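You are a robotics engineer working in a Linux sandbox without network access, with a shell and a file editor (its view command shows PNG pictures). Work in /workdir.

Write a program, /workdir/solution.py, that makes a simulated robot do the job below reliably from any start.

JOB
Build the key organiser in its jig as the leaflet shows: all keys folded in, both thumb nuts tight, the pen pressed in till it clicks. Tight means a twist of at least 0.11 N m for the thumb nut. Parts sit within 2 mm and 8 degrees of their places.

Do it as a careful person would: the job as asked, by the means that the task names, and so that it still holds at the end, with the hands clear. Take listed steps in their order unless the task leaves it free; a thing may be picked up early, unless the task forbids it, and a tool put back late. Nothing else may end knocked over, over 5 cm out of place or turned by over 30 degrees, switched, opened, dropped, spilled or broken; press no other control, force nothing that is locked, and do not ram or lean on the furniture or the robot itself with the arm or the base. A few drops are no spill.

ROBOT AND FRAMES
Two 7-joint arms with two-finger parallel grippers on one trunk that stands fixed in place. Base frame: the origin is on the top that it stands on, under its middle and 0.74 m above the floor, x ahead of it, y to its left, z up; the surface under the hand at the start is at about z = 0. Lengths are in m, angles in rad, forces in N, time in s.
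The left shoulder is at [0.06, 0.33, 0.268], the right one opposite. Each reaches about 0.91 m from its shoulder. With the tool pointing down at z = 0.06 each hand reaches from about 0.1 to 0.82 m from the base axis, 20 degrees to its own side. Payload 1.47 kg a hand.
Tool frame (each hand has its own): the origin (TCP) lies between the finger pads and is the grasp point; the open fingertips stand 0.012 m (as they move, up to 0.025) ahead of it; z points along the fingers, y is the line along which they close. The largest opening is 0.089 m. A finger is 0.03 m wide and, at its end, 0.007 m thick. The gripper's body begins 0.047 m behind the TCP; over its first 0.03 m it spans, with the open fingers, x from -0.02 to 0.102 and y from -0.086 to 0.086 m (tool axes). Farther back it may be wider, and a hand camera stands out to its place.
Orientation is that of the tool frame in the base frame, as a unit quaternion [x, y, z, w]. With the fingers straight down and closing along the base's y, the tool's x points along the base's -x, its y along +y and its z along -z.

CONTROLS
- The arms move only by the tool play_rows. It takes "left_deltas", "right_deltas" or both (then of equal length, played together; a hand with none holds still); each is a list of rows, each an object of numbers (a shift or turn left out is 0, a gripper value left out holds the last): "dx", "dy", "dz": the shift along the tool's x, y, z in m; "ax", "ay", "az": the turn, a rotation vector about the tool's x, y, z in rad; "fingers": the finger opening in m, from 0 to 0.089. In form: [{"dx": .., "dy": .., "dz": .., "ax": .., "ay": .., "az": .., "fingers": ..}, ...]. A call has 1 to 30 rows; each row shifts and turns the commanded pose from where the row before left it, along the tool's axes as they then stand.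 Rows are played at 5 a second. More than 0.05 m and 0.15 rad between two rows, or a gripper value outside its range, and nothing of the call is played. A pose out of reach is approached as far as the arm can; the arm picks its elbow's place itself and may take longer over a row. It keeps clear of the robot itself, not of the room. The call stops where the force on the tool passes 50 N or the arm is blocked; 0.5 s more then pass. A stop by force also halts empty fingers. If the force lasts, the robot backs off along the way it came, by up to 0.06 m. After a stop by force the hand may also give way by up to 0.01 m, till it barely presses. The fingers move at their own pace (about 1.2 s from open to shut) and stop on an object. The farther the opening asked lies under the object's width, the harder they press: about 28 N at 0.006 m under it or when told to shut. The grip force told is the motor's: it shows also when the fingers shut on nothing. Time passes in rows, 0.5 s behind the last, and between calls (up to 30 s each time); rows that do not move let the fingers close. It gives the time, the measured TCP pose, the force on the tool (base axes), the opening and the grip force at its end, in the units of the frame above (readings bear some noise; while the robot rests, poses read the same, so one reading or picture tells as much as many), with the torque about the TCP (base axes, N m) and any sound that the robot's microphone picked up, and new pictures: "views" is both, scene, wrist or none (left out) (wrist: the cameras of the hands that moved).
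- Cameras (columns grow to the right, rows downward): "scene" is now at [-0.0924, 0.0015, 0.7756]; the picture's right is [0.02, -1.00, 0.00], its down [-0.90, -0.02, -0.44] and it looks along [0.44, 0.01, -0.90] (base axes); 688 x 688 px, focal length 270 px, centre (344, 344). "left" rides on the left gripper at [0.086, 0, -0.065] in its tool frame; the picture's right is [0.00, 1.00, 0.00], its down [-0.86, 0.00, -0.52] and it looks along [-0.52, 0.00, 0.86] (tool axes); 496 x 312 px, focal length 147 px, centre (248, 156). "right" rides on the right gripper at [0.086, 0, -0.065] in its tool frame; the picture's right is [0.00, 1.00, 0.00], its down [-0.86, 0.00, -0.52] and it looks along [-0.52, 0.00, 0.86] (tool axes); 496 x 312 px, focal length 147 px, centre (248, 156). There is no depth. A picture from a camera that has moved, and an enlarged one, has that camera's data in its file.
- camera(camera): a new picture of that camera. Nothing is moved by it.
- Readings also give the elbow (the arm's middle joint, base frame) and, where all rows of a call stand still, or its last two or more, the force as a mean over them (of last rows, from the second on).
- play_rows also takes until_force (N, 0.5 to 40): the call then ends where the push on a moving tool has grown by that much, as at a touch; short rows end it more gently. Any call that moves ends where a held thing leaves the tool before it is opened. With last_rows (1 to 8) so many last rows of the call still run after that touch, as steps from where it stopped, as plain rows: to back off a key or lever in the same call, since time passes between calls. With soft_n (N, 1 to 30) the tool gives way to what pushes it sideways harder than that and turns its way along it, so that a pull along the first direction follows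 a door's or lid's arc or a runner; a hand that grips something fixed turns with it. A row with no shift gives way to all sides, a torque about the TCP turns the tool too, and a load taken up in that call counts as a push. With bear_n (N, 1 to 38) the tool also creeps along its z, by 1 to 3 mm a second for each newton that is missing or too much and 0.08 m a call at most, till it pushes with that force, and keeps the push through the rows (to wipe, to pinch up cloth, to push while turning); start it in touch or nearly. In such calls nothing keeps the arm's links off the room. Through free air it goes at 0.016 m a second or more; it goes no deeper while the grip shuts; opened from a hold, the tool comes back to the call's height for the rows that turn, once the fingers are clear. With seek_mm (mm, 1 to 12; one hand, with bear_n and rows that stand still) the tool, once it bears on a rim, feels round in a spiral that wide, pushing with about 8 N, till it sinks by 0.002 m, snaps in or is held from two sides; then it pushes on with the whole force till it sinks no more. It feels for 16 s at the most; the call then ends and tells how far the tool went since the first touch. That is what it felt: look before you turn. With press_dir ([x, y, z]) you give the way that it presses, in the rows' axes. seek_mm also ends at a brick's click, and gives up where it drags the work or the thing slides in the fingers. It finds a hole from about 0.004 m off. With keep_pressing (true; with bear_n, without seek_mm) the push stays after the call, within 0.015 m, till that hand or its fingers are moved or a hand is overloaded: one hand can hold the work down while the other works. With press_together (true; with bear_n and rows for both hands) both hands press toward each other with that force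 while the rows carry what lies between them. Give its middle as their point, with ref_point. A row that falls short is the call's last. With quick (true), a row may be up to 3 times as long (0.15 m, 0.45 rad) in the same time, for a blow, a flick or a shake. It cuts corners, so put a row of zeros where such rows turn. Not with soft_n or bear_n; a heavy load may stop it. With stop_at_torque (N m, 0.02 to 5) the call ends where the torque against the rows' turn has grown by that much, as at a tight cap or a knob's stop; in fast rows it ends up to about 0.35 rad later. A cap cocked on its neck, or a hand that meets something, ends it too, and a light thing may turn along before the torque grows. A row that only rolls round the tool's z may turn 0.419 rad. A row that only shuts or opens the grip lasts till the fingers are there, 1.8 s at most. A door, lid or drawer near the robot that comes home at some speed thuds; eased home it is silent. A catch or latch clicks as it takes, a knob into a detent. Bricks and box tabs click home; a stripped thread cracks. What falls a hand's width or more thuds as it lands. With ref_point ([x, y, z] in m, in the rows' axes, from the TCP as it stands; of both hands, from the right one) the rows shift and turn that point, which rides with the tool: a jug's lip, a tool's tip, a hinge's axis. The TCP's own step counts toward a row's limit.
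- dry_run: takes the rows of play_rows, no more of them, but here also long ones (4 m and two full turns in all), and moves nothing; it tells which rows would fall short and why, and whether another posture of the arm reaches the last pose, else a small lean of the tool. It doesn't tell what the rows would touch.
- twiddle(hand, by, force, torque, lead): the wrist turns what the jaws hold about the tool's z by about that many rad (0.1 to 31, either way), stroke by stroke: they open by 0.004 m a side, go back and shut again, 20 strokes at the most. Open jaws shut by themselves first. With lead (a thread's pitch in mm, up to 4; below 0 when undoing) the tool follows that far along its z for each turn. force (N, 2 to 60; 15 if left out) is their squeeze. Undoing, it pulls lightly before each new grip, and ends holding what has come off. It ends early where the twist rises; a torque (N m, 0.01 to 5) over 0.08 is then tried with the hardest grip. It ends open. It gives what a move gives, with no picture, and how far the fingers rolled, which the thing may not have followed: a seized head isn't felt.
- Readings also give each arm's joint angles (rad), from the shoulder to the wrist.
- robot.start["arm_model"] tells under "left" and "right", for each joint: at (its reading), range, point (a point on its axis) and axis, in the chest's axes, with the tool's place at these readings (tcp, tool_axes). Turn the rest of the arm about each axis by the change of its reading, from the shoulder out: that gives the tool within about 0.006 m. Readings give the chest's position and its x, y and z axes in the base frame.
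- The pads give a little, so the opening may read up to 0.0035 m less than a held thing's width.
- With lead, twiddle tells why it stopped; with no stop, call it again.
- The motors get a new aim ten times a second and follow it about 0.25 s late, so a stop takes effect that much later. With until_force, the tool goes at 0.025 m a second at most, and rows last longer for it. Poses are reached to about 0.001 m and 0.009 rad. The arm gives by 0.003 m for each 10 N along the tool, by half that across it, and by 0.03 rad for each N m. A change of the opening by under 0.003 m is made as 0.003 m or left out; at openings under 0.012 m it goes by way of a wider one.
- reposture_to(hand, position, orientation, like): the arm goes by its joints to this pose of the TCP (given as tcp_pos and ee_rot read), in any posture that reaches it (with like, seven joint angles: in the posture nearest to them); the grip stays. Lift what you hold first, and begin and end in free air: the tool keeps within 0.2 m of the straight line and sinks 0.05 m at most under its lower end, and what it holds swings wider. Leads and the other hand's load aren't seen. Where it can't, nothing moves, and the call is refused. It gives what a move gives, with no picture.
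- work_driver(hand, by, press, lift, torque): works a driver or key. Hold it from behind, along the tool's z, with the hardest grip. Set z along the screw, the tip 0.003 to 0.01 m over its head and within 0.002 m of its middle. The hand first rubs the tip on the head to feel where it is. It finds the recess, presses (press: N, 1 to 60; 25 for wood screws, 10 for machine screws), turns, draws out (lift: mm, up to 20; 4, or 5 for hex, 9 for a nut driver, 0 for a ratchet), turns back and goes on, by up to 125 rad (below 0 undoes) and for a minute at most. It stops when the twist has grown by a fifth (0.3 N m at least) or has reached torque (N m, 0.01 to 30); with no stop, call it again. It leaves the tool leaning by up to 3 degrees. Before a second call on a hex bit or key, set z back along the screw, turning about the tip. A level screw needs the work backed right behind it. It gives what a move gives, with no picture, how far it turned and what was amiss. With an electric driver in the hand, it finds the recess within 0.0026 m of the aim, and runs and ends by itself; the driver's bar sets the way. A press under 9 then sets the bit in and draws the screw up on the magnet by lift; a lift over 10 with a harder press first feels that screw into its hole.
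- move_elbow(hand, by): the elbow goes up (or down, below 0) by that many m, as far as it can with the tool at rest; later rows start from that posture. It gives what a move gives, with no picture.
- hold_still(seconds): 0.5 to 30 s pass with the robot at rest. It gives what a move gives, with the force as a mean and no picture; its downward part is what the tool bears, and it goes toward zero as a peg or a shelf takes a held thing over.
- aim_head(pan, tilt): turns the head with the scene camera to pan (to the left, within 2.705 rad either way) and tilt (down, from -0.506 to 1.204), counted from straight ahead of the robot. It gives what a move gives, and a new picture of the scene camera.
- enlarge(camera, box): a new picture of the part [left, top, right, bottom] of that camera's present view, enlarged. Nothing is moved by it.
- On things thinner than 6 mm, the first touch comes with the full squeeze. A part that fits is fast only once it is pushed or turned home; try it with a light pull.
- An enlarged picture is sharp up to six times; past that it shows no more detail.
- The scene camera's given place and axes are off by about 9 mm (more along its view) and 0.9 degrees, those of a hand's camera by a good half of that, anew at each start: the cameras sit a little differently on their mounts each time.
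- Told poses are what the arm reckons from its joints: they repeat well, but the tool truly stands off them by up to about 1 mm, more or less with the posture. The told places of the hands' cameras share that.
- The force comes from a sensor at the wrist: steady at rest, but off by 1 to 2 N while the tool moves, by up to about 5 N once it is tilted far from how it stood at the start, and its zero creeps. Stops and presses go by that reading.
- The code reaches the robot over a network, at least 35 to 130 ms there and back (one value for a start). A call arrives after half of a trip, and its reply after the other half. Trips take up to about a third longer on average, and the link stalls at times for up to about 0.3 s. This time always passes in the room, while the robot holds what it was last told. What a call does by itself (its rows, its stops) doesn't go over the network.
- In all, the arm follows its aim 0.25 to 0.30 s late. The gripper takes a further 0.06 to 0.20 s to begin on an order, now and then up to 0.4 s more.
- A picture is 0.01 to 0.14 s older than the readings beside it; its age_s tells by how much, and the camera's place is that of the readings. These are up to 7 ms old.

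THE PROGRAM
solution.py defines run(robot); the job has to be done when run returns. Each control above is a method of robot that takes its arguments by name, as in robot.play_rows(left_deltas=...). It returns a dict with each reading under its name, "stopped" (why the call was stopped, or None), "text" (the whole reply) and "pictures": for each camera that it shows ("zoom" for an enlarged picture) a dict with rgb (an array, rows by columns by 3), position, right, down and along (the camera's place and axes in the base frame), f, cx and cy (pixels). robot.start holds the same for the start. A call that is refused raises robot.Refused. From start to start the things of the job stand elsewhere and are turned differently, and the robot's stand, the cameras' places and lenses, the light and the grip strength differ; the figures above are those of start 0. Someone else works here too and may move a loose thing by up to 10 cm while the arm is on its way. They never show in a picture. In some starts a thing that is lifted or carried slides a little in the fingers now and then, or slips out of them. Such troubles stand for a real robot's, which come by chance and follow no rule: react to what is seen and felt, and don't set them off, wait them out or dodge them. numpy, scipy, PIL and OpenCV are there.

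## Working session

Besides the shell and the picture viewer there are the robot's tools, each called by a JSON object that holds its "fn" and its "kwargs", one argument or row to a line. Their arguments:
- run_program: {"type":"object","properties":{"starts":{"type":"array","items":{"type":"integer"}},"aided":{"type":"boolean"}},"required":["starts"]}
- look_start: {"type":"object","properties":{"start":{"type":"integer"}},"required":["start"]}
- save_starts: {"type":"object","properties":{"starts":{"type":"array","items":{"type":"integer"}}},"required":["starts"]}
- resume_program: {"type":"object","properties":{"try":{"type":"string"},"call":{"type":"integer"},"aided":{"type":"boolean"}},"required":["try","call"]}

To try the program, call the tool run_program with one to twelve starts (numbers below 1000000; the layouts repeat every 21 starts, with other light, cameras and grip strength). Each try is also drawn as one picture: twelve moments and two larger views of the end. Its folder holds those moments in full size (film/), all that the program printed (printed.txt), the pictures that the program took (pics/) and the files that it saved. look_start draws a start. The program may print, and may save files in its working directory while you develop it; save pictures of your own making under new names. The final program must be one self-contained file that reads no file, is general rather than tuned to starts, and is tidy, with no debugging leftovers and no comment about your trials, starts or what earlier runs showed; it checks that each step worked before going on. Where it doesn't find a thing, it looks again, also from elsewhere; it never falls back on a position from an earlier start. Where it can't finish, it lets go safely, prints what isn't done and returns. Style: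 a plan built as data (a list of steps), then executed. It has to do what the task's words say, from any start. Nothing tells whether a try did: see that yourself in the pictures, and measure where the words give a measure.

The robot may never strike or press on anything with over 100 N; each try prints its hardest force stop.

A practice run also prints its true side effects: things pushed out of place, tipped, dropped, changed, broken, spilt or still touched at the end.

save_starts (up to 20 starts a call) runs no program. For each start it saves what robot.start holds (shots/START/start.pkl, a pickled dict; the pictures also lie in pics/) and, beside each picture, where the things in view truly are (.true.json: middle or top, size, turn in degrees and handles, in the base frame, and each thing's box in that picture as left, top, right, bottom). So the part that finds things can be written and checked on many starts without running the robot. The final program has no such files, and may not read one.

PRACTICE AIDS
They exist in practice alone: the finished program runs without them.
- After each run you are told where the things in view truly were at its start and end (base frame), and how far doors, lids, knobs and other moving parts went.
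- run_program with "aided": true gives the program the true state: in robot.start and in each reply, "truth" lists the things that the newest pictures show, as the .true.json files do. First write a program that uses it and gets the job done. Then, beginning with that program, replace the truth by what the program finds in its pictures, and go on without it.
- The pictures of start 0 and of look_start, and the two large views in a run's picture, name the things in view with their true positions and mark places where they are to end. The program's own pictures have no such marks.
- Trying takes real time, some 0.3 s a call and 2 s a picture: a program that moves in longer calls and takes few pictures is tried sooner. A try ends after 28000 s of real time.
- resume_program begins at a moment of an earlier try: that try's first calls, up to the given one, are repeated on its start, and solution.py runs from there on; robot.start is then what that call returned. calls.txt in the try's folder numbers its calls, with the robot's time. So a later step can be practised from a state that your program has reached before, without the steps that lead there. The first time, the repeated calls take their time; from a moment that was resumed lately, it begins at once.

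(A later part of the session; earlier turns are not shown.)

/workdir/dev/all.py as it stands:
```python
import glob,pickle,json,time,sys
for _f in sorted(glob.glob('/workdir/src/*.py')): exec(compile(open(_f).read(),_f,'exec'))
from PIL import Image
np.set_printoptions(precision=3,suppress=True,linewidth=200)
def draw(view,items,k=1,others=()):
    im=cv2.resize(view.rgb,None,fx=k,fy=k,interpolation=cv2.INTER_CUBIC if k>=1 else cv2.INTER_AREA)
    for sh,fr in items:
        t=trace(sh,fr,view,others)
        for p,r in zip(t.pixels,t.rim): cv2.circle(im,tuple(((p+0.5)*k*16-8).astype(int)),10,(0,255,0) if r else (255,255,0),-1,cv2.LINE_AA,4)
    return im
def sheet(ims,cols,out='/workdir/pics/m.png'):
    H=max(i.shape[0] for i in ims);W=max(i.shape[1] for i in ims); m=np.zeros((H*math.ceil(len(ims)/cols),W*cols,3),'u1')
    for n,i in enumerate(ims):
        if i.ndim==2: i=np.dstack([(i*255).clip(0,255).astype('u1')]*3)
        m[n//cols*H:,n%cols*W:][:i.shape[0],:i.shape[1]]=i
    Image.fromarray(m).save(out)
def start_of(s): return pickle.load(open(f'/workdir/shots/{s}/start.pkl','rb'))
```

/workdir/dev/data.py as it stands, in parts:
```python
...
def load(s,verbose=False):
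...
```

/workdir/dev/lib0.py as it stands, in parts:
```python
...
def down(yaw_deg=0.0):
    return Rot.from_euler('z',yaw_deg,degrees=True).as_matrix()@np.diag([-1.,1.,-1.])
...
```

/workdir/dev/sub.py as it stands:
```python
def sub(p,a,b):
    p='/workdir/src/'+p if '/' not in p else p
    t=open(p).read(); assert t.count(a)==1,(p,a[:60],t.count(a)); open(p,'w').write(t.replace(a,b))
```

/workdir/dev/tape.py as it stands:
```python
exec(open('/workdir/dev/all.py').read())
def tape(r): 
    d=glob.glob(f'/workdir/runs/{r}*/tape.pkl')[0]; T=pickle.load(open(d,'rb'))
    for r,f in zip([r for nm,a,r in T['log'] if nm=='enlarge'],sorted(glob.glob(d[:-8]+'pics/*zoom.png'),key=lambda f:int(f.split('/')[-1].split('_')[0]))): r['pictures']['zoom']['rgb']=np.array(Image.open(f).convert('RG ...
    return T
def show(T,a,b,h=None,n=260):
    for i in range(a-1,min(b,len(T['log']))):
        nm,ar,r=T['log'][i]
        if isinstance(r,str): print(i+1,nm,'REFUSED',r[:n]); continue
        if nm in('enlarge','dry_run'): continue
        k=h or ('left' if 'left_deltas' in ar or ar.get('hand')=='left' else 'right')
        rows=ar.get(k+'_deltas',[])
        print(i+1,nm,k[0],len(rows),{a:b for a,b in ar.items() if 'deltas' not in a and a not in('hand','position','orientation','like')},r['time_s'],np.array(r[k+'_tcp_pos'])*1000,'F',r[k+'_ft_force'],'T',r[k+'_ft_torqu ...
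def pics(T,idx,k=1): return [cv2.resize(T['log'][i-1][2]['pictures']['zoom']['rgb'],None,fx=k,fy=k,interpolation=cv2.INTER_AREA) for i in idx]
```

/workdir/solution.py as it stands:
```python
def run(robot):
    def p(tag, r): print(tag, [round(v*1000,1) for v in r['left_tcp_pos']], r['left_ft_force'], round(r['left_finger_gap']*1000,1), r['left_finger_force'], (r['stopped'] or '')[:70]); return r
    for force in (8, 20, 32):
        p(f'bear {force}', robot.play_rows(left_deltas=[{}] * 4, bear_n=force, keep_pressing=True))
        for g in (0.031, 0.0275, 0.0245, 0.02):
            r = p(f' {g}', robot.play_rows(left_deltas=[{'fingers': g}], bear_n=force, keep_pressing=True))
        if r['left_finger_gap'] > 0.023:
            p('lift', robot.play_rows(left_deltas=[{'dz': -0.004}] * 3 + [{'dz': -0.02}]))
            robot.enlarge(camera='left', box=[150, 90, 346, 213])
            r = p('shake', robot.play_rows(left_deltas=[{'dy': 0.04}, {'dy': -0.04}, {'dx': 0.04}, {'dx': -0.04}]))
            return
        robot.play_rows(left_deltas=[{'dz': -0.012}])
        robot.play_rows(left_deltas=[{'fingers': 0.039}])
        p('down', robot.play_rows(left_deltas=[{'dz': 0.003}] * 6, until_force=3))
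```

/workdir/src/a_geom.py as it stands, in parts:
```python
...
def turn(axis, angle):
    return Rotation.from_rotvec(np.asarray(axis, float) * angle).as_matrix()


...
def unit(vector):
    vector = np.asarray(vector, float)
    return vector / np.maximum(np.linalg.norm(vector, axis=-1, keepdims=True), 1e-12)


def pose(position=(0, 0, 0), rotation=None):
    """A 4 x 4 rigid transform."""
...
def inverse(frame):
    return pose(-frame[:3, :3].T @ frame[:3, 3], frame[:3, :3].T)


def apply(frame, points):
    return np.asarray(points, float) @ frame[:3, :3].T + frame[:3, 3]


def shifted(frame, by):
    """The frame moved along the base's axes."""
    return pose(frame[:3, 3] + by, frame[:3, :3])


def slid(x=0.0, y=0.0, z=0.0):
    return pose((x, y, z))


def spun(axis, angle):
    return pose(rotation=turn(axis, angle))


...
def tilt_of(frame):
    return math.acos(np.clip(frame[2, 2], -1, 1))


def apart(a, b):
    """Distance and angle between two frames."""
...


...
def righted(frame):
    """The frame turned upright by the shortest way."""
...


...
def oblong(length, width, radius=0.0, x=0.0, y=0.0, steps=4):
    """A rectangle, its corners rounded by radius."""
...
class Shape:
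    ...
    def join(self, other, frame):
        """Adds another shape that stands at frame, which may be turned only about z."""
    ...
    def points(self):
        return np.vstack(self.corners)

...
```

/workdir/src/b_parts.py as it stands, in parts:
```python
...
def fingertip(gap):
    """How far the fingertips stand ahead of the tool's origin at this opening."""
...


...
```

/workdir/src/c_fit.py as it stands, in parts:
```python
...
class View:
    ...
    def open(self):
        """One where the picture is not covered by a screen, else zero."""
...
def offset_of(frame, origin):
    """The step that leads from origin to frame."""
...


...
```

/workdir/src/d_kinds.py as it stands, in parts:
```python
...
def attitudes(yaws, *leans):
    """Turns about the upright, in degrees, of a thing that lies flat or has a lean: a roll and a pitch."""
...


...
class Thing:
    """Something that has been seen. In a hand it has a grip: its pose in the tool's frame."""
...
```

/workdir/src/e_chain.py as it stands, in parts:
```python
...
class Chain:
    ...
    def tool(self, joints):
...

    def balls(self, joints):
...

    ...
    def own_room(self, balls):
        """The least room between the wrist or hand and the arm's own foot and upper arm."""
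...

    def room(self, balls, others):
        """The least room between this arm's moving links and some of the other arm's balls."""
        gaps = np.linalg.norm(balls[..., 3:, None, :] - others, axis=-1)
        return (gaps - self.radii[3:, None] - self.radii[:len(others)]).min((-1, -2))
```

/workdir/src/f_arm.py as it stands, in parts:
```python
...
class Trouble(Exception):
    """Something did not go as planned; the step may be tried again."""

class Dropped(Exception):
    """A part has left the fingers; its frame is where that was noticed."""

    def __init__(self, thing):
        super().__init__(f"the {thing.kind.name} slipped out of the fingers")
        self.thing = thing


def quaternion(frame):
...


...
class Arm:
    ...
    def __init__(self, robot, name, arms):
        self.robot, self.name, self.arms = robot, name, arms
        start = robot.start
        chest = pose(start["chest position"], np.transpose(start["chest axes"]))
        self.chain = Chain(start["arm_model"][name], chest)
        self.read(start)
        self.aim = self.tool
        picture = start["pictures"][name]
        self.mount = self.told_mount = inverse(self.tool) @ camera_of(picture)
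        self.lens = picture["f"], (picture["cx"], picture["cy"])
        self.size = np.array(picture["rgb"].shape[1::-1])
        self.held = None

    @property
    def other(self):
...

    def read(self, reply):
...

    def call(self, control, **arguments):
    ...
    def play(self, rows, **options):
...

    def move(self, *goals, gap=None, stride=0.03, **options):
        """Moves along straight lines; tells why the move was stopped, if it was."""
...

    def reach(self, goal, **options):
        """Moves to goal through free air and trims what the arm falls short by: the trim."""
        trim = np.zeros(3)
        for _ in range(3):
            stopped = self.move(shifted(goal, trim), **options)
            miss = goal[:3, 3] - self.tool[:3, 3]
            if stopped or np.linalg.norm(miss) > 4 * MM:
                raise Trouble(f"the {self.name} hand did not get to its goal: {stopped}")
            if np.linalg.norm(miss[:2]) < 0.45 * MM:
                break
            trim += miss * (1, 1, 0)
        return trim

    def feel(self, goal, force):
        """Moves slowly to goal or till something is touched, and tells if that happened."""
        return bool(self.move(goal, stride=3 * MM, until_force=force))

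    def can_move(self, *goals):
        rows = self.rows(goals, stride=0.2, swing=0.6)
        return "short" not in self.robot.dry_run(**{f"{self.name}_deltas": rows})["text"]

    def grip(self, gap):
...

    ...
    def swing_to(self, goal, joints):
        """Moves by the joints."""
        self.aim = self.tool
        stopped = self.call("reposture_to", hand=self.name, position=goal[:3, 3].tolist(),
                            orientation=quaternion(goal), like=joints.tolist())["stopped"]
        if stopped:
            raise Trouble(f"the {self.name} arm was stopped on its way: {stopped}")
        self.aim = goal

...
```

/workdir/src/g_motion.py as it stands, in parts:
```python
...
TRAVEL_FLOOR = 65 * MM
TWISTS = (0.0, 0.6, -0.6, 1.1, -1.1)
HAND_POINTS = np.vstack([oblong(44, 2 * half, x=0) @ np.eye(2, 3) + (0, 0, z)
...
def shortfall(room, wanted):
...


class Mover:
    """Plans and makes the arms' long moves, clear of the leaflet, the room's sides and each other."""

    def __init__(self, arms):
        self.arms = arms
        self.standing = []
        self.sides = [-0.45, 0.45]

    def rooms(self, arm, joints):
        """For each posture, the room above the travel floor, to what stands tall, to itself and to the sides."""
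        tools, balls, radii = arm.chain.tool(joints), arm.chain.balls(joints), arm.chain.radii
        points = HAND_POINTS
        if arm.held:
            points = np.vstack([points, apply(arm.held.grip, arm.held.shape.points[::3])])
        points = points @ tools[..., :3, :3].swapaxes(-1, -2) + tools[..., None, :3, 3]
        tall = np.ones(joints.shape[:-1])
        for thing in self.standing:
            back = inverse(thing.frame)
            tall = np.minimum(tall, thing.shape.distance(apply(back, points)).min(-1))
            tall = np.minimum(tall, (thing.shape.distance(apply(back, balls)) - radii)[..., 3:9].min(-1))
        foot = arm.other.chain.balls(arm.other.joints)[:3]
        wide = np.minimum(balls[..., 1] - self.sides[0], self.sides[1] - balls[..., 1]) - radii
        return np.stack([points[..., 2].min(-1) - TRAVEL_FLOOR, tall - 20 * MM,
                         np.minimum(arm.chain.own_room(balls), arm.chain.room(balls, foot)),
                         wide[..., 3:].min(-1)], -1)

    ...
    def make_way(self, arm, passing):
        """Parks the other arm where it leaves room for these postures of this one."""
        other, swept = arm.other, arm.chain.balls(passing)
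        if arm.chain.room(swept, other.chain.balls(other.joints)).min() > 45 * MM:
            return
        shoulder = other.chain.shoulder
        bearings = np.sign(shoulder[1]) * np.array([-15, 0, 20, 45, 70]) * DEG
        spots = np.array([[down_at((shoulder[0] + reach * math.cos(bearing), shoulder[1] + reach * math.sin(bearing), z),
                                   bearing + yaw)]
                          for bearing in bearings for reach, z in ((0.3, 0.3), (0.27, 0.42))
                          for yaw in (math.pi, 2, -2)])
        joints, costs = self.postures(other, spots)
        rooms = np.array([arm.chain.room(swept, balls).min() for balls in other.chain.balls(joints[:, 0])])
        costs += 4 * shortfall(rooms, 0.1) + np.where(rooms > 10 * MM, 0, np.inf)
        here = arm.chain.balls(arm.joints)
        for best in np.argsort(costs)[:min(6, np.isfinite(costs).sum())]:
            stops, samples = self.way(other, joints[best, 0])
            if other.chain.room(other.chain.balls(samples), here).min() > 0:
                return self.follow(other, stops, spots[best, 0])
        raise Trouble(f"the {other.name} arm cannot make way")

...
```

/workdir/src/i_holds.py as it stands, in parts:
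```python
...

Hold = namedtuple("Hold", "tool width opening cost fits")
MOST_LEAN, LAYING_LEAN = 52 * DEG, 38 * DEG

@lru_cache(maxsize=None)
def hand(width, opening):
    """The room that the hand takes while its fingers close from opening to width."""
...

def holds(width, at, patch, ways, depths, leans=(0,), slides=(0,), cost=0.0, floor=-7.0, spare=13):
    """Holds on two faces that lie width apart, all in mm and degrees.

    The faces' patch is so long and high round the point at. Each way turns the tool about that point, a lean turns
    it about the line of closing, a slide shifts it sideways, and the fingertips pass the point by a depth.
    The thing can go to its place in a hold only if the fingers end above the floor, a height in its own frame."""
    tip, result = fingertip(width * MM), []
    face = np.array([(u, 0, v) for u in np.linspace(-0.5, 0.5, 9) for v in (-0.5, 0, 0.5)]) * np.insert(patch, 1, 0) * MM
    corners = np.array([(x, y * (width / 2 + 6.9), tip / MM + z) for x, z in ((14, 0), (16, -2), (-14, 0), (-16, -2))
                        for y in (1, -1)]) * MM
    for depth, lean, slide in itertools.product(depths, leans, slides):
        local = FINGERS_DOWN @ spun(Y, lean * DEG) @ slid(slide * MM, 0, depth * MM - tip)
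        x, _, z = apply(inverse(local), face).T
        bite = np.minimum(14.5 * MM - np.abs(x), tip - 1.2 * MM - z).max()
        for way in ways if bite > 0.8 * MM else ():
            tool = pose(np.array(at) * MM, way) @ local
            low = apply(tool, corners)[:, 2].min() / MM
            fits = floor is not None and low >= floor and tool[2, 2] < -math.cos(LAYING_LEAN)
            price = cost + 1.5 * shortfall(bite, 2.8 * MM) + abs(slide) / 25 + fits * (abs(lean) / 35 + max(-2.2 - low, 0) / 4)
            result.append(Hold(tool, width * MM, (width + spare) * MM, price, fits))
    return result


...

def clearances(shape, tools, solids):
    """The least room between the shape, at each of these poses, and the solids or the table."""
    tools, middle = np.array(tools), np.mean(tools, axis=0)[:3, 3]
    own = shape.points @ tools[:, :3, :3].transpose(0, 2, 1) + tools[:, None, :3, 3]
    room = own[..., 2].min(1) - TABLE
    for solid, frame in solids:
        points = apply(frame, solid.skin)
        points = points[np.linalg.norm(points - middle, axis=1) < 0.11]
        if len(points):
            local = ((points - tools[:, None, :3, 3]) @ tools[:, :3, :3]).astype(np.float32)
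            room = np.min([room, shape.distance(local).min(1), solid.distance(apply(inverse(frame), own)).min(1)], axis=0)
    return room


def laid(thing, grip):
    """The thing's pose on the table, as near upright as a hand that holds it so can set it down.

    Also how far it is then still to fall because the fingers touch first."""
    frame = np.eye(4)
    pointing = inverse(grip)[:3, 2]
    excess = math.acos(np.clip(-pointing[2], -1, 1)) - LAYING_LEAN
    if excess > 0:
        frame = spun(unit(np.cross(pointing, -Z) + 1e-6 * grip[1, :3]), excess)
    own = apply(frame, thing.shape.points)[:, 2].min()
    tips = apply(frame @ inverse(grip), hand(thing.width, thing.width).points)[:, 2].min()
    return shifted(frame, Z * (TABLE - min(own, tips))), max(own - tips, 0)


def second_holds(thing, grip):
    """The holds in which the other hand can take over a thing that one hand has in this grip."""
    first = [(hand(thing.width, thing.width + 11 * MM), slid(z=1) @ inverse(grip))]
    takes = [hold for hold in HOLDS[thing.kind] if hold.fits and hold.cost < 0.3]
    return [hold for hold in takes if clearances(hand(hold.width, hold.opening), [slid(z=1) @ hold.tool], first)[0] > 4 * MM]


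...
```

{"fn": "resume_program", "kwargs": {
  "try": "012_start3",
  "call": 137
}}

```text
start 3: the program ran to its end; ended at 224 s after 24 calls; force stops 0; side effects: none; picture: runs/015_start3/film.png
truly, at the start (base frame, m): key jig middle [0.264, -0.204, 0.009], turned -34.0 degrees; post scale middle [0.306, 0.113, 0.028], turned -88.0 degrees; brass door key middle [0.282, 0.158, 0.019], turned -91.0 degrees; brass door key middle [0.235, 0.158, 0.017], turned -90.0 degrees; steel door key middle [0.28, -0.382, 0.017], turned -90.0 degrees; steel door key middle [0.235, -0.382, 0.017], turned -90.0 degrees; liner plate middle [0.33, 0.13, 0.017], turned -90.0 degrees; pen scale middle [0.38, -0.41, 0.02], turned -90.0 degrees; thumb nut middle [0.244, -0.452, 0.014], turned 100.0 degrees; thumb nut middle [0.272, -0.513, 0.01], turned -8.0 degrees; mini pen middle [0.33, -0.409, 0.015], turned -90.0 degrees; key organiser leaflet middle [0.538, -0.084, 0.133], turned -87.0 degrees; key organiser parts board middle [0.31, 0.13, 0.009], turned -90.0 degrees
truly, at the end (base frame, m): key jig middle [0.264, -0.204, 0.009], turned -34.0 degrees; post scale middle [0.264, -0.204, 0.029], turned 145.0 degrees; brass door key middle [0.289, -0.221, 0.021], turned 145.0 degrees; brass door key middle [0.239, -0.186, 0.021], turned -35.0 degrees; steel door key middle [0.28, -0.382, 0.017], turned -90.0 degrees; steel door key middle [0.235, -0.382, 0.017], turned -90.0 degrees; liner plate middle [0.302, -0.077, 0.001], turned -68.0 degrees; spacer ring middle [0.287, 0.08, 0.015], turned -90.0 degrees; spacer ring middle [0.235, 0.082, 0.018], turned -90.0 degrees; pen scale middle [0.38, -0.41, 0.02], turned -90.0 degrees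; thumb nut middle [0.244, -0.452, 0.014], turned 100.0 degrees; mini pen middle [0.33, -0.409, 0.015], turned -90.0 degrees; key organiser parts board middle [0.31, 0.13, 0.009], turned -90.0 degrees; key organiser leaflet middle [0.538, -0.084, 0.133], turned -87.0 degrees; key organiser parts board middle [0.31, -0.41, 0.008], turned -90.0 degrees
bear 8 [302.2, -77.3, 25.1] [-2.3, 3.9, 9.2] 39.3 1.0 
 0.031 [301.9, -78.8, 25.6] [-0.4, 0.4, 7.3] 31.7 0.7 
 0.0275 [302.4, -78.9, 25.6] [-1.2, 1.4, 9.4] 28.7 0.2 
 0.0245 [302.4, -79.2, 27.6] [-0.3, -0.7, 8.9] 22.4 1.8 
 0.02 [302.3, -78.7, 27.4] [-0.7, 0.7, 8.8] 20.5 0.1 
down [301.7, -76.9, 25.0] [0.0, 0.0, 0.3] 39.3 0.1 stopped in row 5 (left hand): the force on the tool changed by as much
bear 20 [303.1, -77.8, 25.1] [-2.2, 6.2, 18.9] 37.0 3.4 
 0.031 [302.5, -78.3, 25.9] [-0.4, 1.2, 1.9] 30.0 0.0 stopped in row 1 (left hand): the held thing left the tool; the comman
 0.0275 [304.3, -80.9, 25.7] [-1.4, 2.9, 19.0] 32.3 4.3 
 0.0245 [304.5, -81.5, 27.4] [-3.2, 4.5, 22.1] 22.1 2.3 
 0.02 [304.8, -82.3, 27.1] [-1.3, 1.9, 19.7] 20.1 0.1 
down [302.7, -78.4, 25.1] [-0.1, 0.1, 0.7] 39.3 0.1 stopped in row 3 (left hand): the force on the tool changed by as much
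bear 32 [304.2, -78.8, 25.1] [-5.4, 13.2, 32.8] 37.3 6.0 
 0.031 [303.3, -80.8, 25.3] [-6.1, 10.1, 31.7] 30.7 5.1 
 0.0275 [304.6, -80.5, 25.8] [-5.2, 11.2, 32.8] 26.1 5.5 
 0.0245 [305.8, -83.0, 27.5] [-2.8, 6.9, 30.9] 16.8 6.3 
 0.02 [306.0, -83.1, 27.2] [-3.2, 7.9, 33.7] 19.5 3.3 
down [304.5, -81.4, 24.9] [0.2, 0.4, 0.8] 39.3 0.1 stopped in row 3 (left hand): the force on the tool changed by as much
```

```bash
cd /workdir && cat > dev/p_floor.py <<'E'
def run(robot):
    arms = []
    robot.start.update(START)
    arms += [Arm(robot, n, arms) for n in ('left', 'right')]
    a = arms[0]
    def p(tag): print(tag, (a.tool[:3, 3] * 1000).round(1), a.force, round(a.gap * 1000, 1))
    flat = pose(a.tool[:3, 3] * (1, 1, 0), a.tool[:3, :3])
    flat = righted(flat @ FINGERS_DOWN) @ FINGERS_DOWN
    for lean in (-40, -25, -52):
        def at(h): 
            t = flat @ spun(Y, lean * DEG) @ slid(np.sign(lean) * 14 * MM, 0, -(fingertip(0.03) - 1.5 * MM))
            return shifted(t, Z * h * MM)
        a.move(shifted(a.aim, 30 * MM * Z))
        a.move(at(40), gap=0.036)
        a.reach(at(10))
        a.feel(at(-6), 3); p(f'lean {lean} touch'); print((a.tool[:3, 3] - at(0)[:3, 3]) / MM, (inverse(a.tool)[:3, :3] @ Z).round(2))
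        a.play([{}] * 3, bear_n=5, press_dir=(-a.tool[2, :3]).tolist(), keep_pressing=True); p(' bear')
        for g in (0.0295, 0.0245, 0.02):
            a.play([{'fingers': g}], bear_n=5, press_dir=(-a.tool[2, :3]).tolist(), keep_pressing=True); p(f' {g}')
        a.aim = a.tool
        if a.gap > 0.023:
            a.move(shifted(a.aim, 12 * MM * Z), stride=4 * MM); p('lift')
            a.move(shifted(a.aim, 20 * MM * Z)); p('lift')
            robot.enlarge(camera='left', box=[120, 70, 376, 231])
            a.feel(shifted(a.aim, -35 * MM * Z), 3); p('back')
            a.grip(0.036)
E
cat > dev/probe.py <<'E'
import sys,glob,pickle,zlib
# python3 dev/probe.py probe.py RUN : src + probe, with START (arm model, pictures) of that run for resume_program
text=''.join(open(f).read() for f in sorted(glob.glob('/workdir/src/*.py')))
T=pickle.load(open(f'/workdir/runs/{sys.argv[2]}/tape.pkl','rb')); s={k:T['start'][k] for k in ('arm_model','pictures','chest position','chest axes')}
text+=f'\nimport pickle,zlib\nSTART=pickle.loads(zlib.decompress({zlib.compress(pickle.dumps(s))!r}))\nfor _p in START["pictures"].values(): _p["rgb"]=np.zeros(_p["rgb"],"u1")\nnp.set_printoptions(precision=2,suppress=True)\n'+open(sys.argv[1]).read()
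open('/workdir/solution.py','w').write(text)
E
python3 dev/probe.py dev/p_floor.py 012_start3
```

```text
(no output)
```

{"fn": "resume_program", "kwargs": {
  "try": "012_start3",
  "call": 137
}}

```text
start 3: the program ran to its end; ended at 234 s after 39 calls; force stops 0; side effects: keykit base is still touched; picture: runs/016_start3/film.png
truly, at the start (base frame, m): key jig middle [0.264, -0.204, 0.009], turned -34.0 degrees; post scale middle [0.306, 0.113, 0.028], turned -88.0 degrees; brass door key middle [0.282, 0.158, 0.019], turned -91.0 degrees; brass door key middle [0.235, 0.158, 0.017], turned -90.0 degrees; steel door key middle [0.28, -0.382, 0.017], turned -90.0 degrees; steel door key middle [0.235, -0.382, 0.017], turned -90.0 degrees; liner plate middle [0.33, 0.13, 0.017], turned -90.0 degrees; pen scale middle [0.38, -0.41, 0.02], turned -90.0 degrees; thumb nut middle [0.244, -0.452, 0.014], turned 100.0 degrees; thumb nut middle [0.272, -0.513, 0.01], turned -8.0 degrees; mini pen middle [0.33, -0.409, 0.015], turned -90.0 degrees; key organiser leaflet middle [0.538, -0.084, 0.133], turned -87.0 degrees; key organiser parts board middle [0.31, 0.13, 0.009], turned -90.0 degrees
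truly, at the end (base frame, m): key jig middle [0.264, -0.204, 0.009], turned -34.0 degrees; post scale middle [0.264, -0.204, 0.029], turned 145.0 degrees; brass door key middle [0.289, -0.221, 0.021], turned 145.0 degrees; brass door key middle [0.239, -0.186, 0.021], turned -35.0 degrees; steel door key middle [0.28, -0.382, 0.017], turned -90.0 degrees; steel door key middle [0.235, -0.382, 0.017], turned -90.0 degrees; liner plate middle [0.302, -0.075, 0.001], turned -69.0 degrees; spacer ring middle [0.287, 0.08, 0.015], turned -90.0 degrees; spacer ring middle [0.235, 0.082, 0.018], turned -90.0 degrees; pen scale middle [0.38, -0.41, 0.02], turned -90.0 degrees; thumb nut middle [0.244, -0.452, 0.014], turned 100.0 degrees; mini pen middle [0.33, -0.409, 0.015], turned -90.0 degrees; key organiser parts board middle [0.31, 0.13, 0.009], turned -90.0 degrees; key organiser leaflet middle [0.538, -0.084, 0.133], turned -87.0 degrees; key organiser parts board middle [0.31, -0.41, 0.008], turned -90.0 degrees
lean -40 touch [303.6 -81.1  29.7] [0.  0.5 1.1] 36.0
[ 0.09 -0.28  3.14] [-0.64 -0.   -0.77]
 bear [303.7 -81.1  29.6] [-0.5  1.8  5.1] 36.0
 0.0295 [302.3 -82.4  29.9] [-2.2 -0.1  6. ] 29.7
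 0.0245 [303.  -82.2  30. ] [-0.7  0.2  5.1] 26.1
 0.02 [303.  -82.2  30. ] [-0.7  0.3  5.2] 26.1
lift [303.2 -80.4  40.3] [ 0.3  0.1 -0.1] 26.1
lift [302.8 -81.   59.6] [ 0.   0.1 -0.1] 26.1
back [303.4 -81.1  30.1] [0.2 0.5 0.7] 26.1
lean -25 touch [301.5 -73.8  29.7] [0.2 0.4 0.7] 36.0
[0.63 0.52 3.01] [-0.42 -0.01 -0.91]
 bear [301.7 -73.8  29.5] [-1.1  3.   7.3] 36.3
 0.0295 [301.4 -75.2  30. ] [-1.2  0.3  5.3] 29.7
 0.0245 [301.2 -75.7  30.2] [-0.3 -1.5  3.9] 26.1
 0.02 [301.4 -75.6  30.2] [-0.5  0.7  6.8] 26.1
lift [301.4 -73.4  39.2] [ 0.1  0.  -0.3] 26.1
lift [301.4 -73.6  58.8] [ 0.   0.1 -0.1] 26.1
back [301.3 -74.   30.3] [0.4 0.5 0.8] 26.1
lean -52 touch [305.3 -86.4  35.7] [0.3 0.2 0.3] 35.6
[-0.27 -0.55 10.55] [-0.78 -0.   -0.62]
 bear [305.2 -86.3  34.9] [0.1 2.8 4.3] 35.6
 0.0295 [305.6 -86.3  35. ] [0.9 2.5 4.3] 29.7
 0.0245 [305.4 -86.4  35.1] [0.6 0.4 3.5] 24.8
 0.02 [305.2 -86.5  35.1] [-0.1  3.4  4.6] 19.5
```

```bash
cd /workdir && export OMP_NUM_THREADS=1 && cat >> dev/tape.py <<'E'
def aims(T):
    """yields call number, hand, rows, args, aim, tool, reply"""
    aim={}; last={}
    for i,(nm,ar,r) in enumerate(T['log']):
        if isinstance(r,str) or nm in('enlarge','dry_run'): continue
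        for k in ('left','right'):
            tool=pose(r[k+'_tcp_pos'],Rotation.from_quat(r[k+'_ee_rot']).as_matrix())
            if nm=='reposture_to' and ar['hand']==k: aim[k]=pose(ar['position'],Rotation.from_quat(ar['orientation']).as_matrix())
            elif k+'_deltas' in ar and k in aim:
                for row in ar[k+'_deltas']: aim[k]=aim[k]@pose([row.get(c,0) for c in('dx','dy','dz')],turn([row.get(c,0) for c in('ax','ay','az')],1))
            else: continue
            yield i+1,k,nm,ar,aim[k],tool,r
            if r['stopped']: aim[k]=tool
E
python3 - <<'E'
exec(open('dev/tape.py').read())
np.set_printoptions(precision=2)
T=tape('012_start15'); prev={}
for n,k,nm,ar,aim,tool,r in aims(T):
    if 76<n<150: print(n,k[0],nm[:4],'UF' if 'until_force' in ar else '  ','step',((aim[:3,3]-prev.get(k,aim)[:3,3])/MM).round(1),'err',(offset_of(tool,aim)/([MM]*3+[DEG]*3)),'STOP' if r['stopped'] else '')
    prev[k]=aim
E
```

```text
79 l repo    step [ -33.9  -48.6 -328. ] err [ 0.21  0.49  0.19  0.03 -0.16 -0.14] 
82 l play    step [  0.    0.2 -38.9] err [-0.03  0.12  0.35 -0.03 -0.07 -0.15] 
83 l play UF step [  0.  -0. -14.] err [-0.03  0.33  0.25  0.05 -0.15 -0.15] 
84 l play    step [0. 0. 0.] err [-0.13  0.33  0.05  0.05 -0.15 -0.15] 
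85 l play    step [ 0.  0. 12.] err [-0.43  0.23  0.15  0.05 -0.32 -0.15] 
86 l play    step [ 0.   0.  40.9] err [-0.73  0.03  0.38  0.05 -0.15 -0.15] 
87 r repo    step [  39.7 -387.5  203.4] err [ 0.35 -0.22  0.5   0.26 -0.2   0.06] 
88 l repo    step [ -30.1 -306.1    0.1] err [-0.36  0.01  0.01  0.06 -0.15  0.08] 
92 l play    step [  1.2   0.7 -11.9] err [ 0.22 -0.3   0.28 -0.04  0.01  0.05] 
93 l play    step [ 0.  0. -9.] err [ 0.12  0.3  -0.22  0.11 -0.05  0.05] 
94 l play UF step [  0.   0. -31.] err [-0.18 -0.2   5.28  0.11 -0.05  0.05] STOP
95 l play    step [-0.2 -0.2  5.3] err [ 0.   0.1 -0.1  0.   0.   0. ] 
96 l play    step [ 0.6 -0.5 47. ] err [-0.42  1.21  0.15 -0.1  -0.05  0.  ] 
99 l repo    step [ 84.8 274.4   5.3] err [-0.34  0.32  0.05 -0.07 -0.13  0.11] 
101 l play    step [0. 0. 0.] err [-0.34  0.02 -0.05  0.01 -0.05  0.1 ] 
104 l play    step [ -5.  -11.7 -44.8] err [-0.07  0.12 -0.19 -0.17  0.19 -0.09] 
105 l play UF step [  0.  -0. -14.] err [ 0.02 -0.14 -0.09 -0.09  0.11 -0.09] 
106 l play    step [0. 0. 0.] err [-0.08 -0.14 -0.09 -0.09  0.11 -0.09] 
107 l play    step [ 0.  0. 12.] err [-0.38  0.16 -0.39 -0.17  0.02 -0.09] 
108 l play    step [ 0.  0. 41.] err [-0.38  0.16 -0.17 -0.17  0.02 -0.09] 
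109 l repo    step [ -62.3 -187.2   -0. ] err [-0.28 -0.39  0.26 -0.01  0.16 -0.12] 
117 l play    step [ 13.2 -39.5 -11.2] err [-0.22 -0.02 -0.49 -0.02  0.21  0.01] 
118 l play    step [ 0.  0. -9.] err [-0.32  0.38  0.21  0.02  0.11  0.01] 
119 l play    step [ 0.3 -0.4  0. ] err [ 0.76 -0.15  0.21  0.02  0.11  0.01] 
120 l play    step [-1.1  0.5  0. ] err [0.14 0.43 0.01 0.02 0.11 0.01] 
121 l play UF step [  0.6  -0.6 -28.8] err [ 0.02 -0.29  2.11  0.27 -0.16  0.01] STOP
122 l play    step [ 0.  -0.3  2.1] err [ 0.    0.2  -0.1  -0.46 -0.09  0.  ] 
123 l play    step [ 0.1  0.6 47.3] err [ 0.66 -0.16  0.98 -0.25  0.27  0.1 ] 
126 r repo    step [-19.8 -77.6 120. ] err [ 0.13 -0.48  0.6   0.23 -0.23 -0.23] 
127 l repo    step [  -2.6 -270.3   -0.4] err [-0.01 -0.16 -0.72  0.04 -0.17  0.06] 
130 l play    step [  0.6   0.1 -38.7] err [-0.44  0.16 -0.2   0.04 -0.11  0.3 ] 
131 l play    step [ 0.4 -0.2  0. ] err [ 0.33 -0.18 -0.1   0.04 -0.28  0.3 ] 
132 l play    step [-0.8  0.3  0. ] err [-0.31  0.29 -0.3   0.04 -0.28  0.3 ] 
133 l play UF step [  0.6  -0.5 -14. ] err [-0.64  0.08 -0.5   0.04 -0.28  0.3 ] 
134 l play    step [0. 0. 0.] err [-0.64  0.18 -0.4  -0.04 -0.19 -0.18] 
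135 l play    step [ 0.  0. 12.] err [-0.64 -0.02  0.1  -0.04 -0.19 -0.18] 
136 l play    step [ 0.   0.  40.8] err [-0.64 -0.12 -0.16 -0.04 -0.19 -0.18] 
137 l repo    step [ 51.8 289.4   0.2] err [-0.34  0.47  0.03  0.12  0.23  0.05] 
142 l play    step [-19.9  16.1 -12.8] err [ 0.42 -0.02  0.11  0.11 -0.03  0.2 ] 
143 l play    step [ 0.  0. -9.] err [-0.28  0.38 -0.19  0.12  0.23  0.2 ] 
144 l play    step [ 0.3 -0.4  0. ] err [-0.46 -0.24 -0.59  0.17  0.13  0.2 ] 
145 l play    step [0.2 0.6 0. ] err [0.26 0.14 0.31 0.02 0.18 0.2 ] 
146 l play UF step [ -0.7  -0.4 -26.8] err [0.19 0.12 5.71 0.02 0.18 0.2 ] STOP
147 l play    step [0.2 0.1 5.7] err [ 0.   0.  -0.1  0.   0.   0. ] 
148 l play    step [-0.2  0.4 45. ] err [-0.41 -0.11 -0.2   0.05 -0.1   0.  ] 
```

```bash
cd /workdir && export OMP_NUM_THREADS=1 && python3 - <<'E'
exec(open('dev/sub.py').read())
t=open('src/i_holds.py').read()
head=t[:t.index('Hold = namedtuple')]
hand_fn=t[t.index('@lru_cache'):t.index('def holds(')]
clear_fn=t[t.index('def clearances('):t.index('def second_holds(')]
open('src/i_holds.py','w').write(head+'''Hold = namedtuple("Hold", "tool width opening face cost fits")
MOST_LEAN, LAYING_LEAN = 52 * DEG, 38 * DEG
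LEAST_BITE, SPARE = 1.0 * MM, 13 * MM
ACROSS, ALONG, ROUND = attitudes([0, 180]), attitudes([90, 270]), attitudes(range(0, 360, 30))
OVERTURNED = attitudes([0, 180], (180, 0))
LEANS, ANY_LEAN = (0, 15, -15, 26, -26, 36, -36), range(-180, 180, 12)
SLIDES = (0, 5, -5, 9, -9, 12, -12)


'''+hand_fn+'''def bite(hold):
    """How far within the pads' edges the held face reaches."""
    x, _, z = apply(inverse(hold.tool), hold.face).T
    return np.minimum(15 * MM - np.abs(x), fingertip(hold.width) - 1.5 * MM - z).max()


def holds(width, at, patch, ways, depth, leans=LEANS, slides=SLIDES, cost=0.0, floor=None):
    """Holds on two faces that lie width apart, all in mm and degrees.

    The faces' patch is so long and high round the point at. Each way turns the tool about that point, a lean turns
    it about the line of closing, a slide shifts it sideways, and the fingertips pass the point by depth at most.
    Holds with a floor, a height that the fingers end above, are those in which the thing can go to its place."""
    tip, result = fingertip(width * MM), []
    face = np.array([(u, 0, v) for u in np.linspace(-0.5, 0.5, 15) for v in (-0.5, 0, 0.5)]) * np.insert(patch, 1, 0) * MM
    ends = np.array([(x, 0, z) for x, z in oblong(32, 20, 3.6, y=tip / MM - 10)]) * MM
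    for way, lean, slide in itertools.product(ways, leans, slides):
        frame = pose(np.array(at) * MM, way)
        tool = frame @ FINGERS_DOWN @ spun(Y, lean * DEG) @ slid(slide * MM, 0, depth * MM - tip)
        price = cost + abs(slide) / 25
        if floor is not None:
            tool = shifted(tool, Z * max(floor * MM - apply(tool, ends)[:, 2].min(), 0))
            price += abs(lean) / 35
        result.append(Hold(tool, width * MM, width * MM + SPARE, apply(frame, face), price, floor is not None))
    return [hold for hold in result if bite(hold) > LEAST_BITE]


def plate_holds(height, depth, ways=ACROSS, **options):
    return [hold for x in (0, 14, -14, 28, -28)
            for hold in holds(26, (x, 0, height), (12, 2), ways, depth, slides=(0, 10, -10), cost=abs(x) / 60, **options)]


def key_holds(ways, **options):
    return (holds(22, (0, 0, 1.1), (6, 2.2), ways, 5.5, **options)
            + holds(7.8, (28, 0, 1.1), (12, 2.2), ways, 4, cost=1.2, **options))


KEY_HOLDS = key_holds(ACROSS, floor=-4.4) + key_holds(OVERTURNED)
HOLDS = {
    A_POST_SCALE: (plate_holds(5, 3, floor=2) + plate_holds(1, 5, OVERTURNED)
                   + [hold for x in (POST_AT, -POST_AT)
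                      for hold in holds(5, (x, 0, 24), (2, 4), ROUND, 10, slides=(0,), cost=1.6, floor=8)
                      + holds(5, (x, 0, 22), (2, 4), ALONG, 10, ANY_LEAN, (0, 8, -8), cost=1.6)]),
    A_BRASS_KEY: KEY_HOLDS,
    A_STEEL_KEY: KEY_HOLDS,
    A_LINER: plate_holds(1, 5.5, floor=-4.5),
    A_RING: holds(18, (0, 0, 1.5), (1, 3), ROUND, 5, floor=-3.5),
    A_PEN_SCALE: plate_holds(7, 7, floor=0) + plate_holds(1, 7, OVERTURNED),
    A_NUT: (holds(19.6, (0, 0, 3), (1, 2), ROUND, 6, (0,), (0,), floor=-3)
            + holds(19.6, (0, 0, 2), (1, 2), ROUND, 5, ANY_LEAN, (0, 7, -7))
            + holds(12, (0, 0, 0), (6, 6), attitudes(range(0, 360, 90)) @ turn(Y, 90 * DEG) @ turn(Z, 90 * DEG), 4,
                    slides=(0,), cost=2)),
    A_PEN: (holds(6, (0, 0, 8), (10, 2), ACROSS, 5.5, slides=(0, 8, -8), floor=2.5)
            + holds(62, (0, 0, 0), (0, 0), ALONG, 6, ANY_LEAN, (0, 6, -6, 10, -10))),
}


'''+clear_fn+'''def cleared(frame, candidates, solids, spare, wanted=0.0):
    """Those of the holds that keep a bite when drawn up out of the solids, so drawn up, with the room round them."""
    result = []
    for width in sorted({hold.width for hold in candidates}):
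        group, shape = [hold for hold in candidates if hold.width == width], hand(width, width + spare)
        for _ in range(5):
            if not group:
                break
            rooms = clearances(shape, [frame @ hold.tool for hold in group], solids) - wanted
            free = [(hold._replace(opening=width + spare), room) for hold, room in zip(group, rooms) if room > -0.05 * MM]
            if free:
                above = clearances(shape, [shifted(frame @ hold.tool, 3 * MM * Z) for hold, _ in free], solids)
                result += [(hold, room, side_room) for (hold, room), side_room in zip(free, above)]
            group = [hold._replace(tool=shifted(hold.tool, -room * frame[2, :3]))
                     for hold, room in zip(group, rooms) if room <= -0.05 * MM]
            group = [hold for hold in group if bite(hold) > LEAST_BITE]
    return result


def hold_cost(hold):
    return hold.cost + 3 * MM / bite(hold) - 0.5


def second_holds(kind, first):
    """The holds in which the other hand can take over a thing from the first hold, the best first."""
    frame = slid(z=1)
    giver = [(hand(first.width, first.width + SPARE), frame @ first.tool)]
    takes = [hold for hold in HOLDS[kind] if hold.fits and hold.tool[:3, 2] @ first.tool[:3, 2] < 0.4]
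    return sorted((hold for hold, _, _ in cleared(frame, takes, giver, SPARE, 3.5 * MM) if bite(hold) > 2.4 * MM), key=hold_cost)


FIT, PASS, LAY = "fit", "pass", "lay"
Option = namedtuple("Option", "cost use hold tool on_floor")


def options_for(thing, solids):
    """The holds that can be taken on a thing where it lies, the best of each direction, and what to do after each."""
    options, best = [], {}
    usable = [hold for hold in HOLDS[thing.kind] if (thing.frame @ hold.tool)[2, 2] < -math.cos(MOST_LEAN)]
    for fits, spare, extra in ((True, SPARE, 0), (True, SPARE / 2, 1), (False, SPARE, 0), (False, SPARE / 2, 1)):
        if sum(option.cost < (2.5 if option.use == FIT else 1.2) for option in options) < 4:
            for hold, room, side_room in cleared(thing.frame, [each for each in usable if each.fits == fits], solids, spare):
                tool = thing.frame @ hold.tool
                cost = (hold_cost(hold) + extra + 2 * shortfall(side_room, 2.4 * MM)
                        + (math.acos(min(-tool[2, 2], 1)) / (50 * DEG)) ** 2)
                options.append(Option(cost, FIT if fits else LAY, hold, tool, room < 0.8 * MM))
    for option in sorted(options, key=lambda each: each.cost):
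        best.setdefault((option.use, option.hold.width, tuple(option.hold.tool[:3, :3].round(2).ravel() + 0)), option)
    return sorted((planned(thing, option) for option in best.values()), key=lambda each: each.cost)


def planned(thing, option):
    """Prices what has to follow a hold in which the thing cannot go to its place."""
    if option.use == FIT:
        return option
    if thing.kind is not A_NUT:
        for hold in second_holds(thing.kind, option.hold)[:1]:
            return option._replace(use=PASS, cost=option.cost + hold_cost(hold) + 2)
    frame, fall = laid(thing.shape, option.hold.tool, option.hold.width)
    return option._replace(cost=option.cost + 4 + (tilt_of(frame) / (25 * DEG)) ** 2 / (1 + tilt_of(frame)) + fall / (3 * MM))
''')
t=open('src/i_holds.py').read()
a,b=t.index('def laid('),t.index('def cleared(')
t=t[:a]+'''def laid(shape, tool, width):
    """The shape's pose on the table, as near upright as a hand at this pose on it can set it down.

    Also how far it is then still to fall because the fingers touch first."""
    frame = np.eye(4)
    excess = math.acos(np.clip(-tool[2, 2], -1, 1)) - LAYING_LEAN
    if excess > 0:
        frame = spun(unit(np.cross(tool[:3, 2], -Z) + 1e-6 * tool[:3, 1]), excess)
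    own = apply(frame, shape.points)[:, 2].min()
    tips = apply(frame @ tool, hand(width, width).points)[:, 2].min()
    return shifted(frame, Z * (TABLE - min(own, tips))), max(own - tips, 0)


'''+t[b:]
open('src/i_holds.py','w').write(t)

# no trimming
t=open('src/f_arm.py').read()
a,b=t.index('    def reach('),t.index('    def feel(')
t=t[:a]+'''    def reach(self, *goals, **options):
        """Moves through free air and makes sure that the last goal is reached."""
        stopped = self.move(*goals, **options)
        if stopped or apart(self.tool, goals[-1])[0] > 4 * MM:
            raise Trouble(f"the {self.name} hand did not get to its goal: {stopped}")

'''+t[b:]
open('src/f_arm.py','w').write(t)
sub('f_arm.py','''    def can_move(''','''    def bear(self, force, gap=None, **options):
        """Presses straight down with this force, setting the fingers meanwhile if a gap is given."""
        rows = [{}, {}] + ([] if gap is None else [{"fingers": float(gap)}])
        reply = self.play(rows, bear_n=force, press_dir=(-self.tool[2, :3]).tolist(), **options)
        self.aim = self.tool
        return reply

    def can_move(''')
sub('f_arm.py','''        self.aim = self.tool
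        stopped = self.call("reposture_to", hand=self.name, position=goal[:3, 3].tolist(),
                            orientation=quaternion(goal), like=joints.tolist())["stopped"]
        if stopped:
            raise Trouble(f"the {self.name} arm was stopped on its way: {stopped}")
        self.aim = goal
''','''        for frame, like in ((goal, joints), (self.tool, self.joints)):
            self.aim = self.tool
            stopped = self.call("reposture_to", hand=self.name, position=frame[:3, 3].tolist(),
                                orientation=quaternion(frame), like=like.tolist())["stopped"]
            if not stopped and frame is goal:
                self.aim = goal
                return
        self.aim = self.tool
        raise Blocked(f"the {self.name} arm was stopped on its way")
''')
sub('f_arm.py','''"""Moves by the joints."""''','''"""Moves by the joints; where something is in the way, goes back."""''')
sub('f_arm.py','''class Dropped(''','''class Blocked(Trouble):
    """An arm met something on a long move."""


class Dropped(''')
sub('g_motion.py','''TWISTS =''','''SHELF_EDGE, SHELF_HEIGHT = 0.35, 0.655
TWISTS =''')
sub('g_motion.py','''        tall = np.ones(joints.shape[:-1])
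''','''        tall = (np.maximum(SHELF_EDGE - balls[..., 0], SHELF_HEIGHT - balls[..., 2]) - radii).min(-1)
''')
sub('g_motion.py','''        foot = arm.other.chain.balls(arm.other.joints)[:3]
''','''        foot = arm.other.chain.balls(arm.other.joints)[:3]
        if arm.other.held:
            tall = np.minimum(tall, arm.chain.room(balls[..., :9, :], arm.other.chain.balls(arm.other.joints)[:9]))
''')
sub('g_motion.py','''np.stack([points[..., 2].min(-1) - TRAVEL_FLOOR, tall - 20 * MM,''','''np.stack([points[..., 2].min(-1) - TRAVEL_FLOOR, tall - 20 * MM,''')
sub('g_motion.py','''clear of the leaflet, the room's sides and each other''','''clear of the leaflet, the shelves, the room's sides and each other''')
sub('e_chain.py','''    def room(self, balls, others):
        """The least room between this arm's moving links and some of the other arm's balls."""
        gaps = np.linalg.norm(balls[..., 3:, None, :] - others, axis=-1)
        return (gaps - self.radii[3:, None] - self.radii[:len(others)]).min((-1, -2))''','''    def room(self, balls, others, which=slice(3, None)):
        """The least room between this arm's moving links and some of the other arm's balls."""
        gaps = np.linalg.norm(balls[..., 3:, None, :] - others[which], axis=-1)
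        return (gaps - self.radii[3:, None] - self.radii[which]).min((-1, -2))''')
sub('g_motion.py','''        foot = arm.other.chain.balls(arm.other.joints)[:3]
        if arm.other.held:
            tall = np.minimum(tall, arm.chain.room(balls[..., :9, :], arm.other.chain.balls(arm.other.joints)[:9]))
''','''        fixed = arm.chain.room(balls, arm.other.chain.balls(arm.other.joints), slice(9 if arm.other.held else 3))
''')
sub('g_motion.py','''np.minimum(arm.chain.own_room(balls), arm.chain.room(balls, foot)),
                         wide''','''np.minimum(arm.chain.own_room(balls), fixed), wide''')
sub('g_motion.py','''        if arm.chain.room(swept, other.chain.balls(other.joints)).min() > 45 * MM:
            return''','''        if other.held or arm.chain.room(swept, other.chain.balls(other.joints)).min() > 45 * MM:
            return''')
E
python3 - <<'E'
exec(open('/workdir/dev/all.py').read())
for k,h in HOLDS.items(): print(k.name,len(h),sum(x.fits for x in h),round(min(hold_cost(x) for x in h if x.fits),2))
def test(kind,rot,note):
    fr=pose((0.3,0,0),rot); fr=shifted(fr,Z*(TABLE-apply(fr,kind.shape.points)[:,2].min())); th=Thing(kind,fr)
    t=time.time(); o=options_for(th,[]); 
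    print(kind.name,note,f'{time.time()-t:.2f}s',len(o),[(round(x.cost,1),x.use,round(x.hold.width*1000),round(math.acos(min(1,-x.tool[2,2]))/DEG),round(bite(x.hold)*1000,1),int(x.on_floor)) for x in o[:40:3][:4]])
I=np.eye(3); F=turn(X,math.pi)
for k in (A_POST_SCALE,A_BRASS_KEY,A_LINER,A_RING,A_PEN_SCALE,A_NUT,A_PEN): test(k,I,'up')
for k in (A_POST_SCALE,A_BRASS_KEY,A_PEN_SCALE,A_NUT): test(k,F,'flip')
for k in (A_POST_SCALE,A_NUT,A_PEN): test(k,turn(X,math.pi/2),'side')
test(A_NUT,turn(X,52*DEG),'52');test(A_POST_SCALE,turn(X,112*DEG),'112')
E
```

```text
post scale 828 258 0.7
brass key 332 136 0.09
steel key 332 136 0.09
liner 170 170 0.1
spacer ring 324 324 0.1
pen scale 380 170 -0.04
thumb nut 1120 12 0.05
pen 334 34 0.1
post scale up 0.03s 98 [(np.float64(0.7), 'fit', 26, 0, np.float64(2.5), 0), (np.float64(1.4), 'fit', 5, 0, np.float64(10.5), 0), (np.float64(1.4), 'fit', 5, 0, np.float64(10.5), 0), (np.float64(1.4), 'fit', 5, 0, np.float64(10.5), 0)]
brass key up 0.02s 4 [(np.float64(4.1), 'fit', 22, 36, np.float64(1.1), 1), (np.float64(4.1), 'fit', 22, 36, np.float64(1.1), 1)]
liner up 0.01s 0 []
spacer ring up 0.02s 84 [(np.float64(1.5), 'fit', 18, 0, np.float64(1.5), 1), (np.float64(1.5), 'fit', 18, 0, np.float64(1.5), 1), (np.float64(1.5), 'fit', 18, 0, np.float64(1.5), 1), (np.float64(1.5), 'fit', 18, 0, np.float64(1.5), 1)]
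pen scale up 0.01s 14 [(np.float64(-0.0), 'fit', 26, 0, np.float64(6.5), 1), (np.float64(0.6), 'fit', 26, 15, np.float64(4.8), 1), (np.float64(1.2), 'fit', 26, 26, np.float64(4.2), 1), (np.float64(1.2), 'fit', 26, 26, np.float64(4.2), 1)]
thumb nut up 0.01s 12 [(np.float64(0.0), 'fit', 20, 0, np.float64(5.5), 0), (np.float64(0.0), 'fit', 20, 0, np.float64(5.5), 0), (np.float64(0.0), 'fit', 20, 0, np.float64(5.5), 0), (np.float64(0.0), 'fit', 20, 0, np.float64(5.5), 0)]
pen up 0.00s 14 [(np.float64(0.1), 'fit', 6, 0, np.float64(5.0), 0), (np.float64(0.9), 'fit', 6, 15, np.float64(3.3), 0), (np.float64(1.5), 'fit', 6, 26, np.float64(4.3), 0), (np.float64(1.5), 'fit', 6, 26, np.float64(4.3), 0)]
post scale flip 7.96s 30 [(np.float64(3.5), 'pass', 26, 15, np.float64(6.0), 0), (np.float64(3.5), 'pass', 26, 15, np.float64(6.0), 0), (np.float64(3.6), 'pass', 26, 36, np.float64(7.8), 0), (np.float64(3.6), 'pass', 26, 36, np.float64(7.8), 0)]
brass key flip 0.44s 4 [(np.float64(6.6), 'pass', 22, 36, np.float64(1.1), 1), (np.float64(6.6), 'pass', 22, 36, np.float64(1.1), 1)]
pen scale flip 2.92s 14 [(np.float64(2.8), 'pass', 26, 0, np.float64(6.5), 1), (np.float64(2.9), 'pass', 26, 26, np.float64(4.2), 1), (np.float64(3.0), 'pass', 26, 15, np.float64(4.8), 1), (np.float64(3.0), 'pass', 26, 15, np.float64(4.8), 1)]
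thumb nut flip 0.02s 96 [(np.float64(14.3), 'lay', 20, 48, np.float64(1.4), 1), (np.float64(14.3), 'lay', 20, 48, np.float64(1.4), 1), (np.float64(14.3), 'lay', 20, 48, np.float64(1.4), 1), (np.float64(14.3), 'lay', 20, 48, np.float64(1.4), 1)]
post scale side 3.62s 16 [(np.float64(4.4), 'pass', 5, 6, np.float64(9.7), 0), (np.float64(4.6), 'pass', 5, 6, np.float64(9.7), 0), (np.float64(4.8), 'pass', 5, 6, np.float64(9.7), 0), (np.float64(5.0), 'pass', 5, 18, np.float64(9.0), 1)]
thumb nut side 0.02s 21 [(np.float64(6.0), 'lay', 20, 30, np.float64(3.2), 1), (np.float64(6.2), 'lay', 20, 18, np.float64(4.3), 1), (np.float64(7.6), 'lay', 20, 6, np.float64(4.1), 0), (np.float64(8.5), 'lay', 20, 18, np.float64(4.3), 1)]
pen side 0.24s 6 [(np.float64(4.6), 'pass', 62, 6, np.float64(1.1), 1), (np.float64(4.7), 'pass', 62, 42, np.float64(1.5), 1)]
thumb nut 52 0.02s 21 [(np.float64(1.6), 'fit', 20, 52, np.float64(3.1), 1), (np.float64(5.4), 'lay', 20, 40, np.float64(3.0), 1), (np.float64(5.5), 'lay', 20, 4, np.float64(4.5), 0), (np.float64(5.6), 'lay', 20, 8, np.float64(4.4), 0)]
post scale 112 4.46s 15 [(np.float64(4.4), 'pass', 5, 4, np.float64(4.8), 1), (np.float64(4.5), 'pass', 5, 8, np.float64(4.3), 1), (np.float64(5.0), 'pass', 5, 20, np.float64(4.2), 1), (np.float64(5.3), 'pass', 5, 32, np.float64(4.1), 1)]
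```

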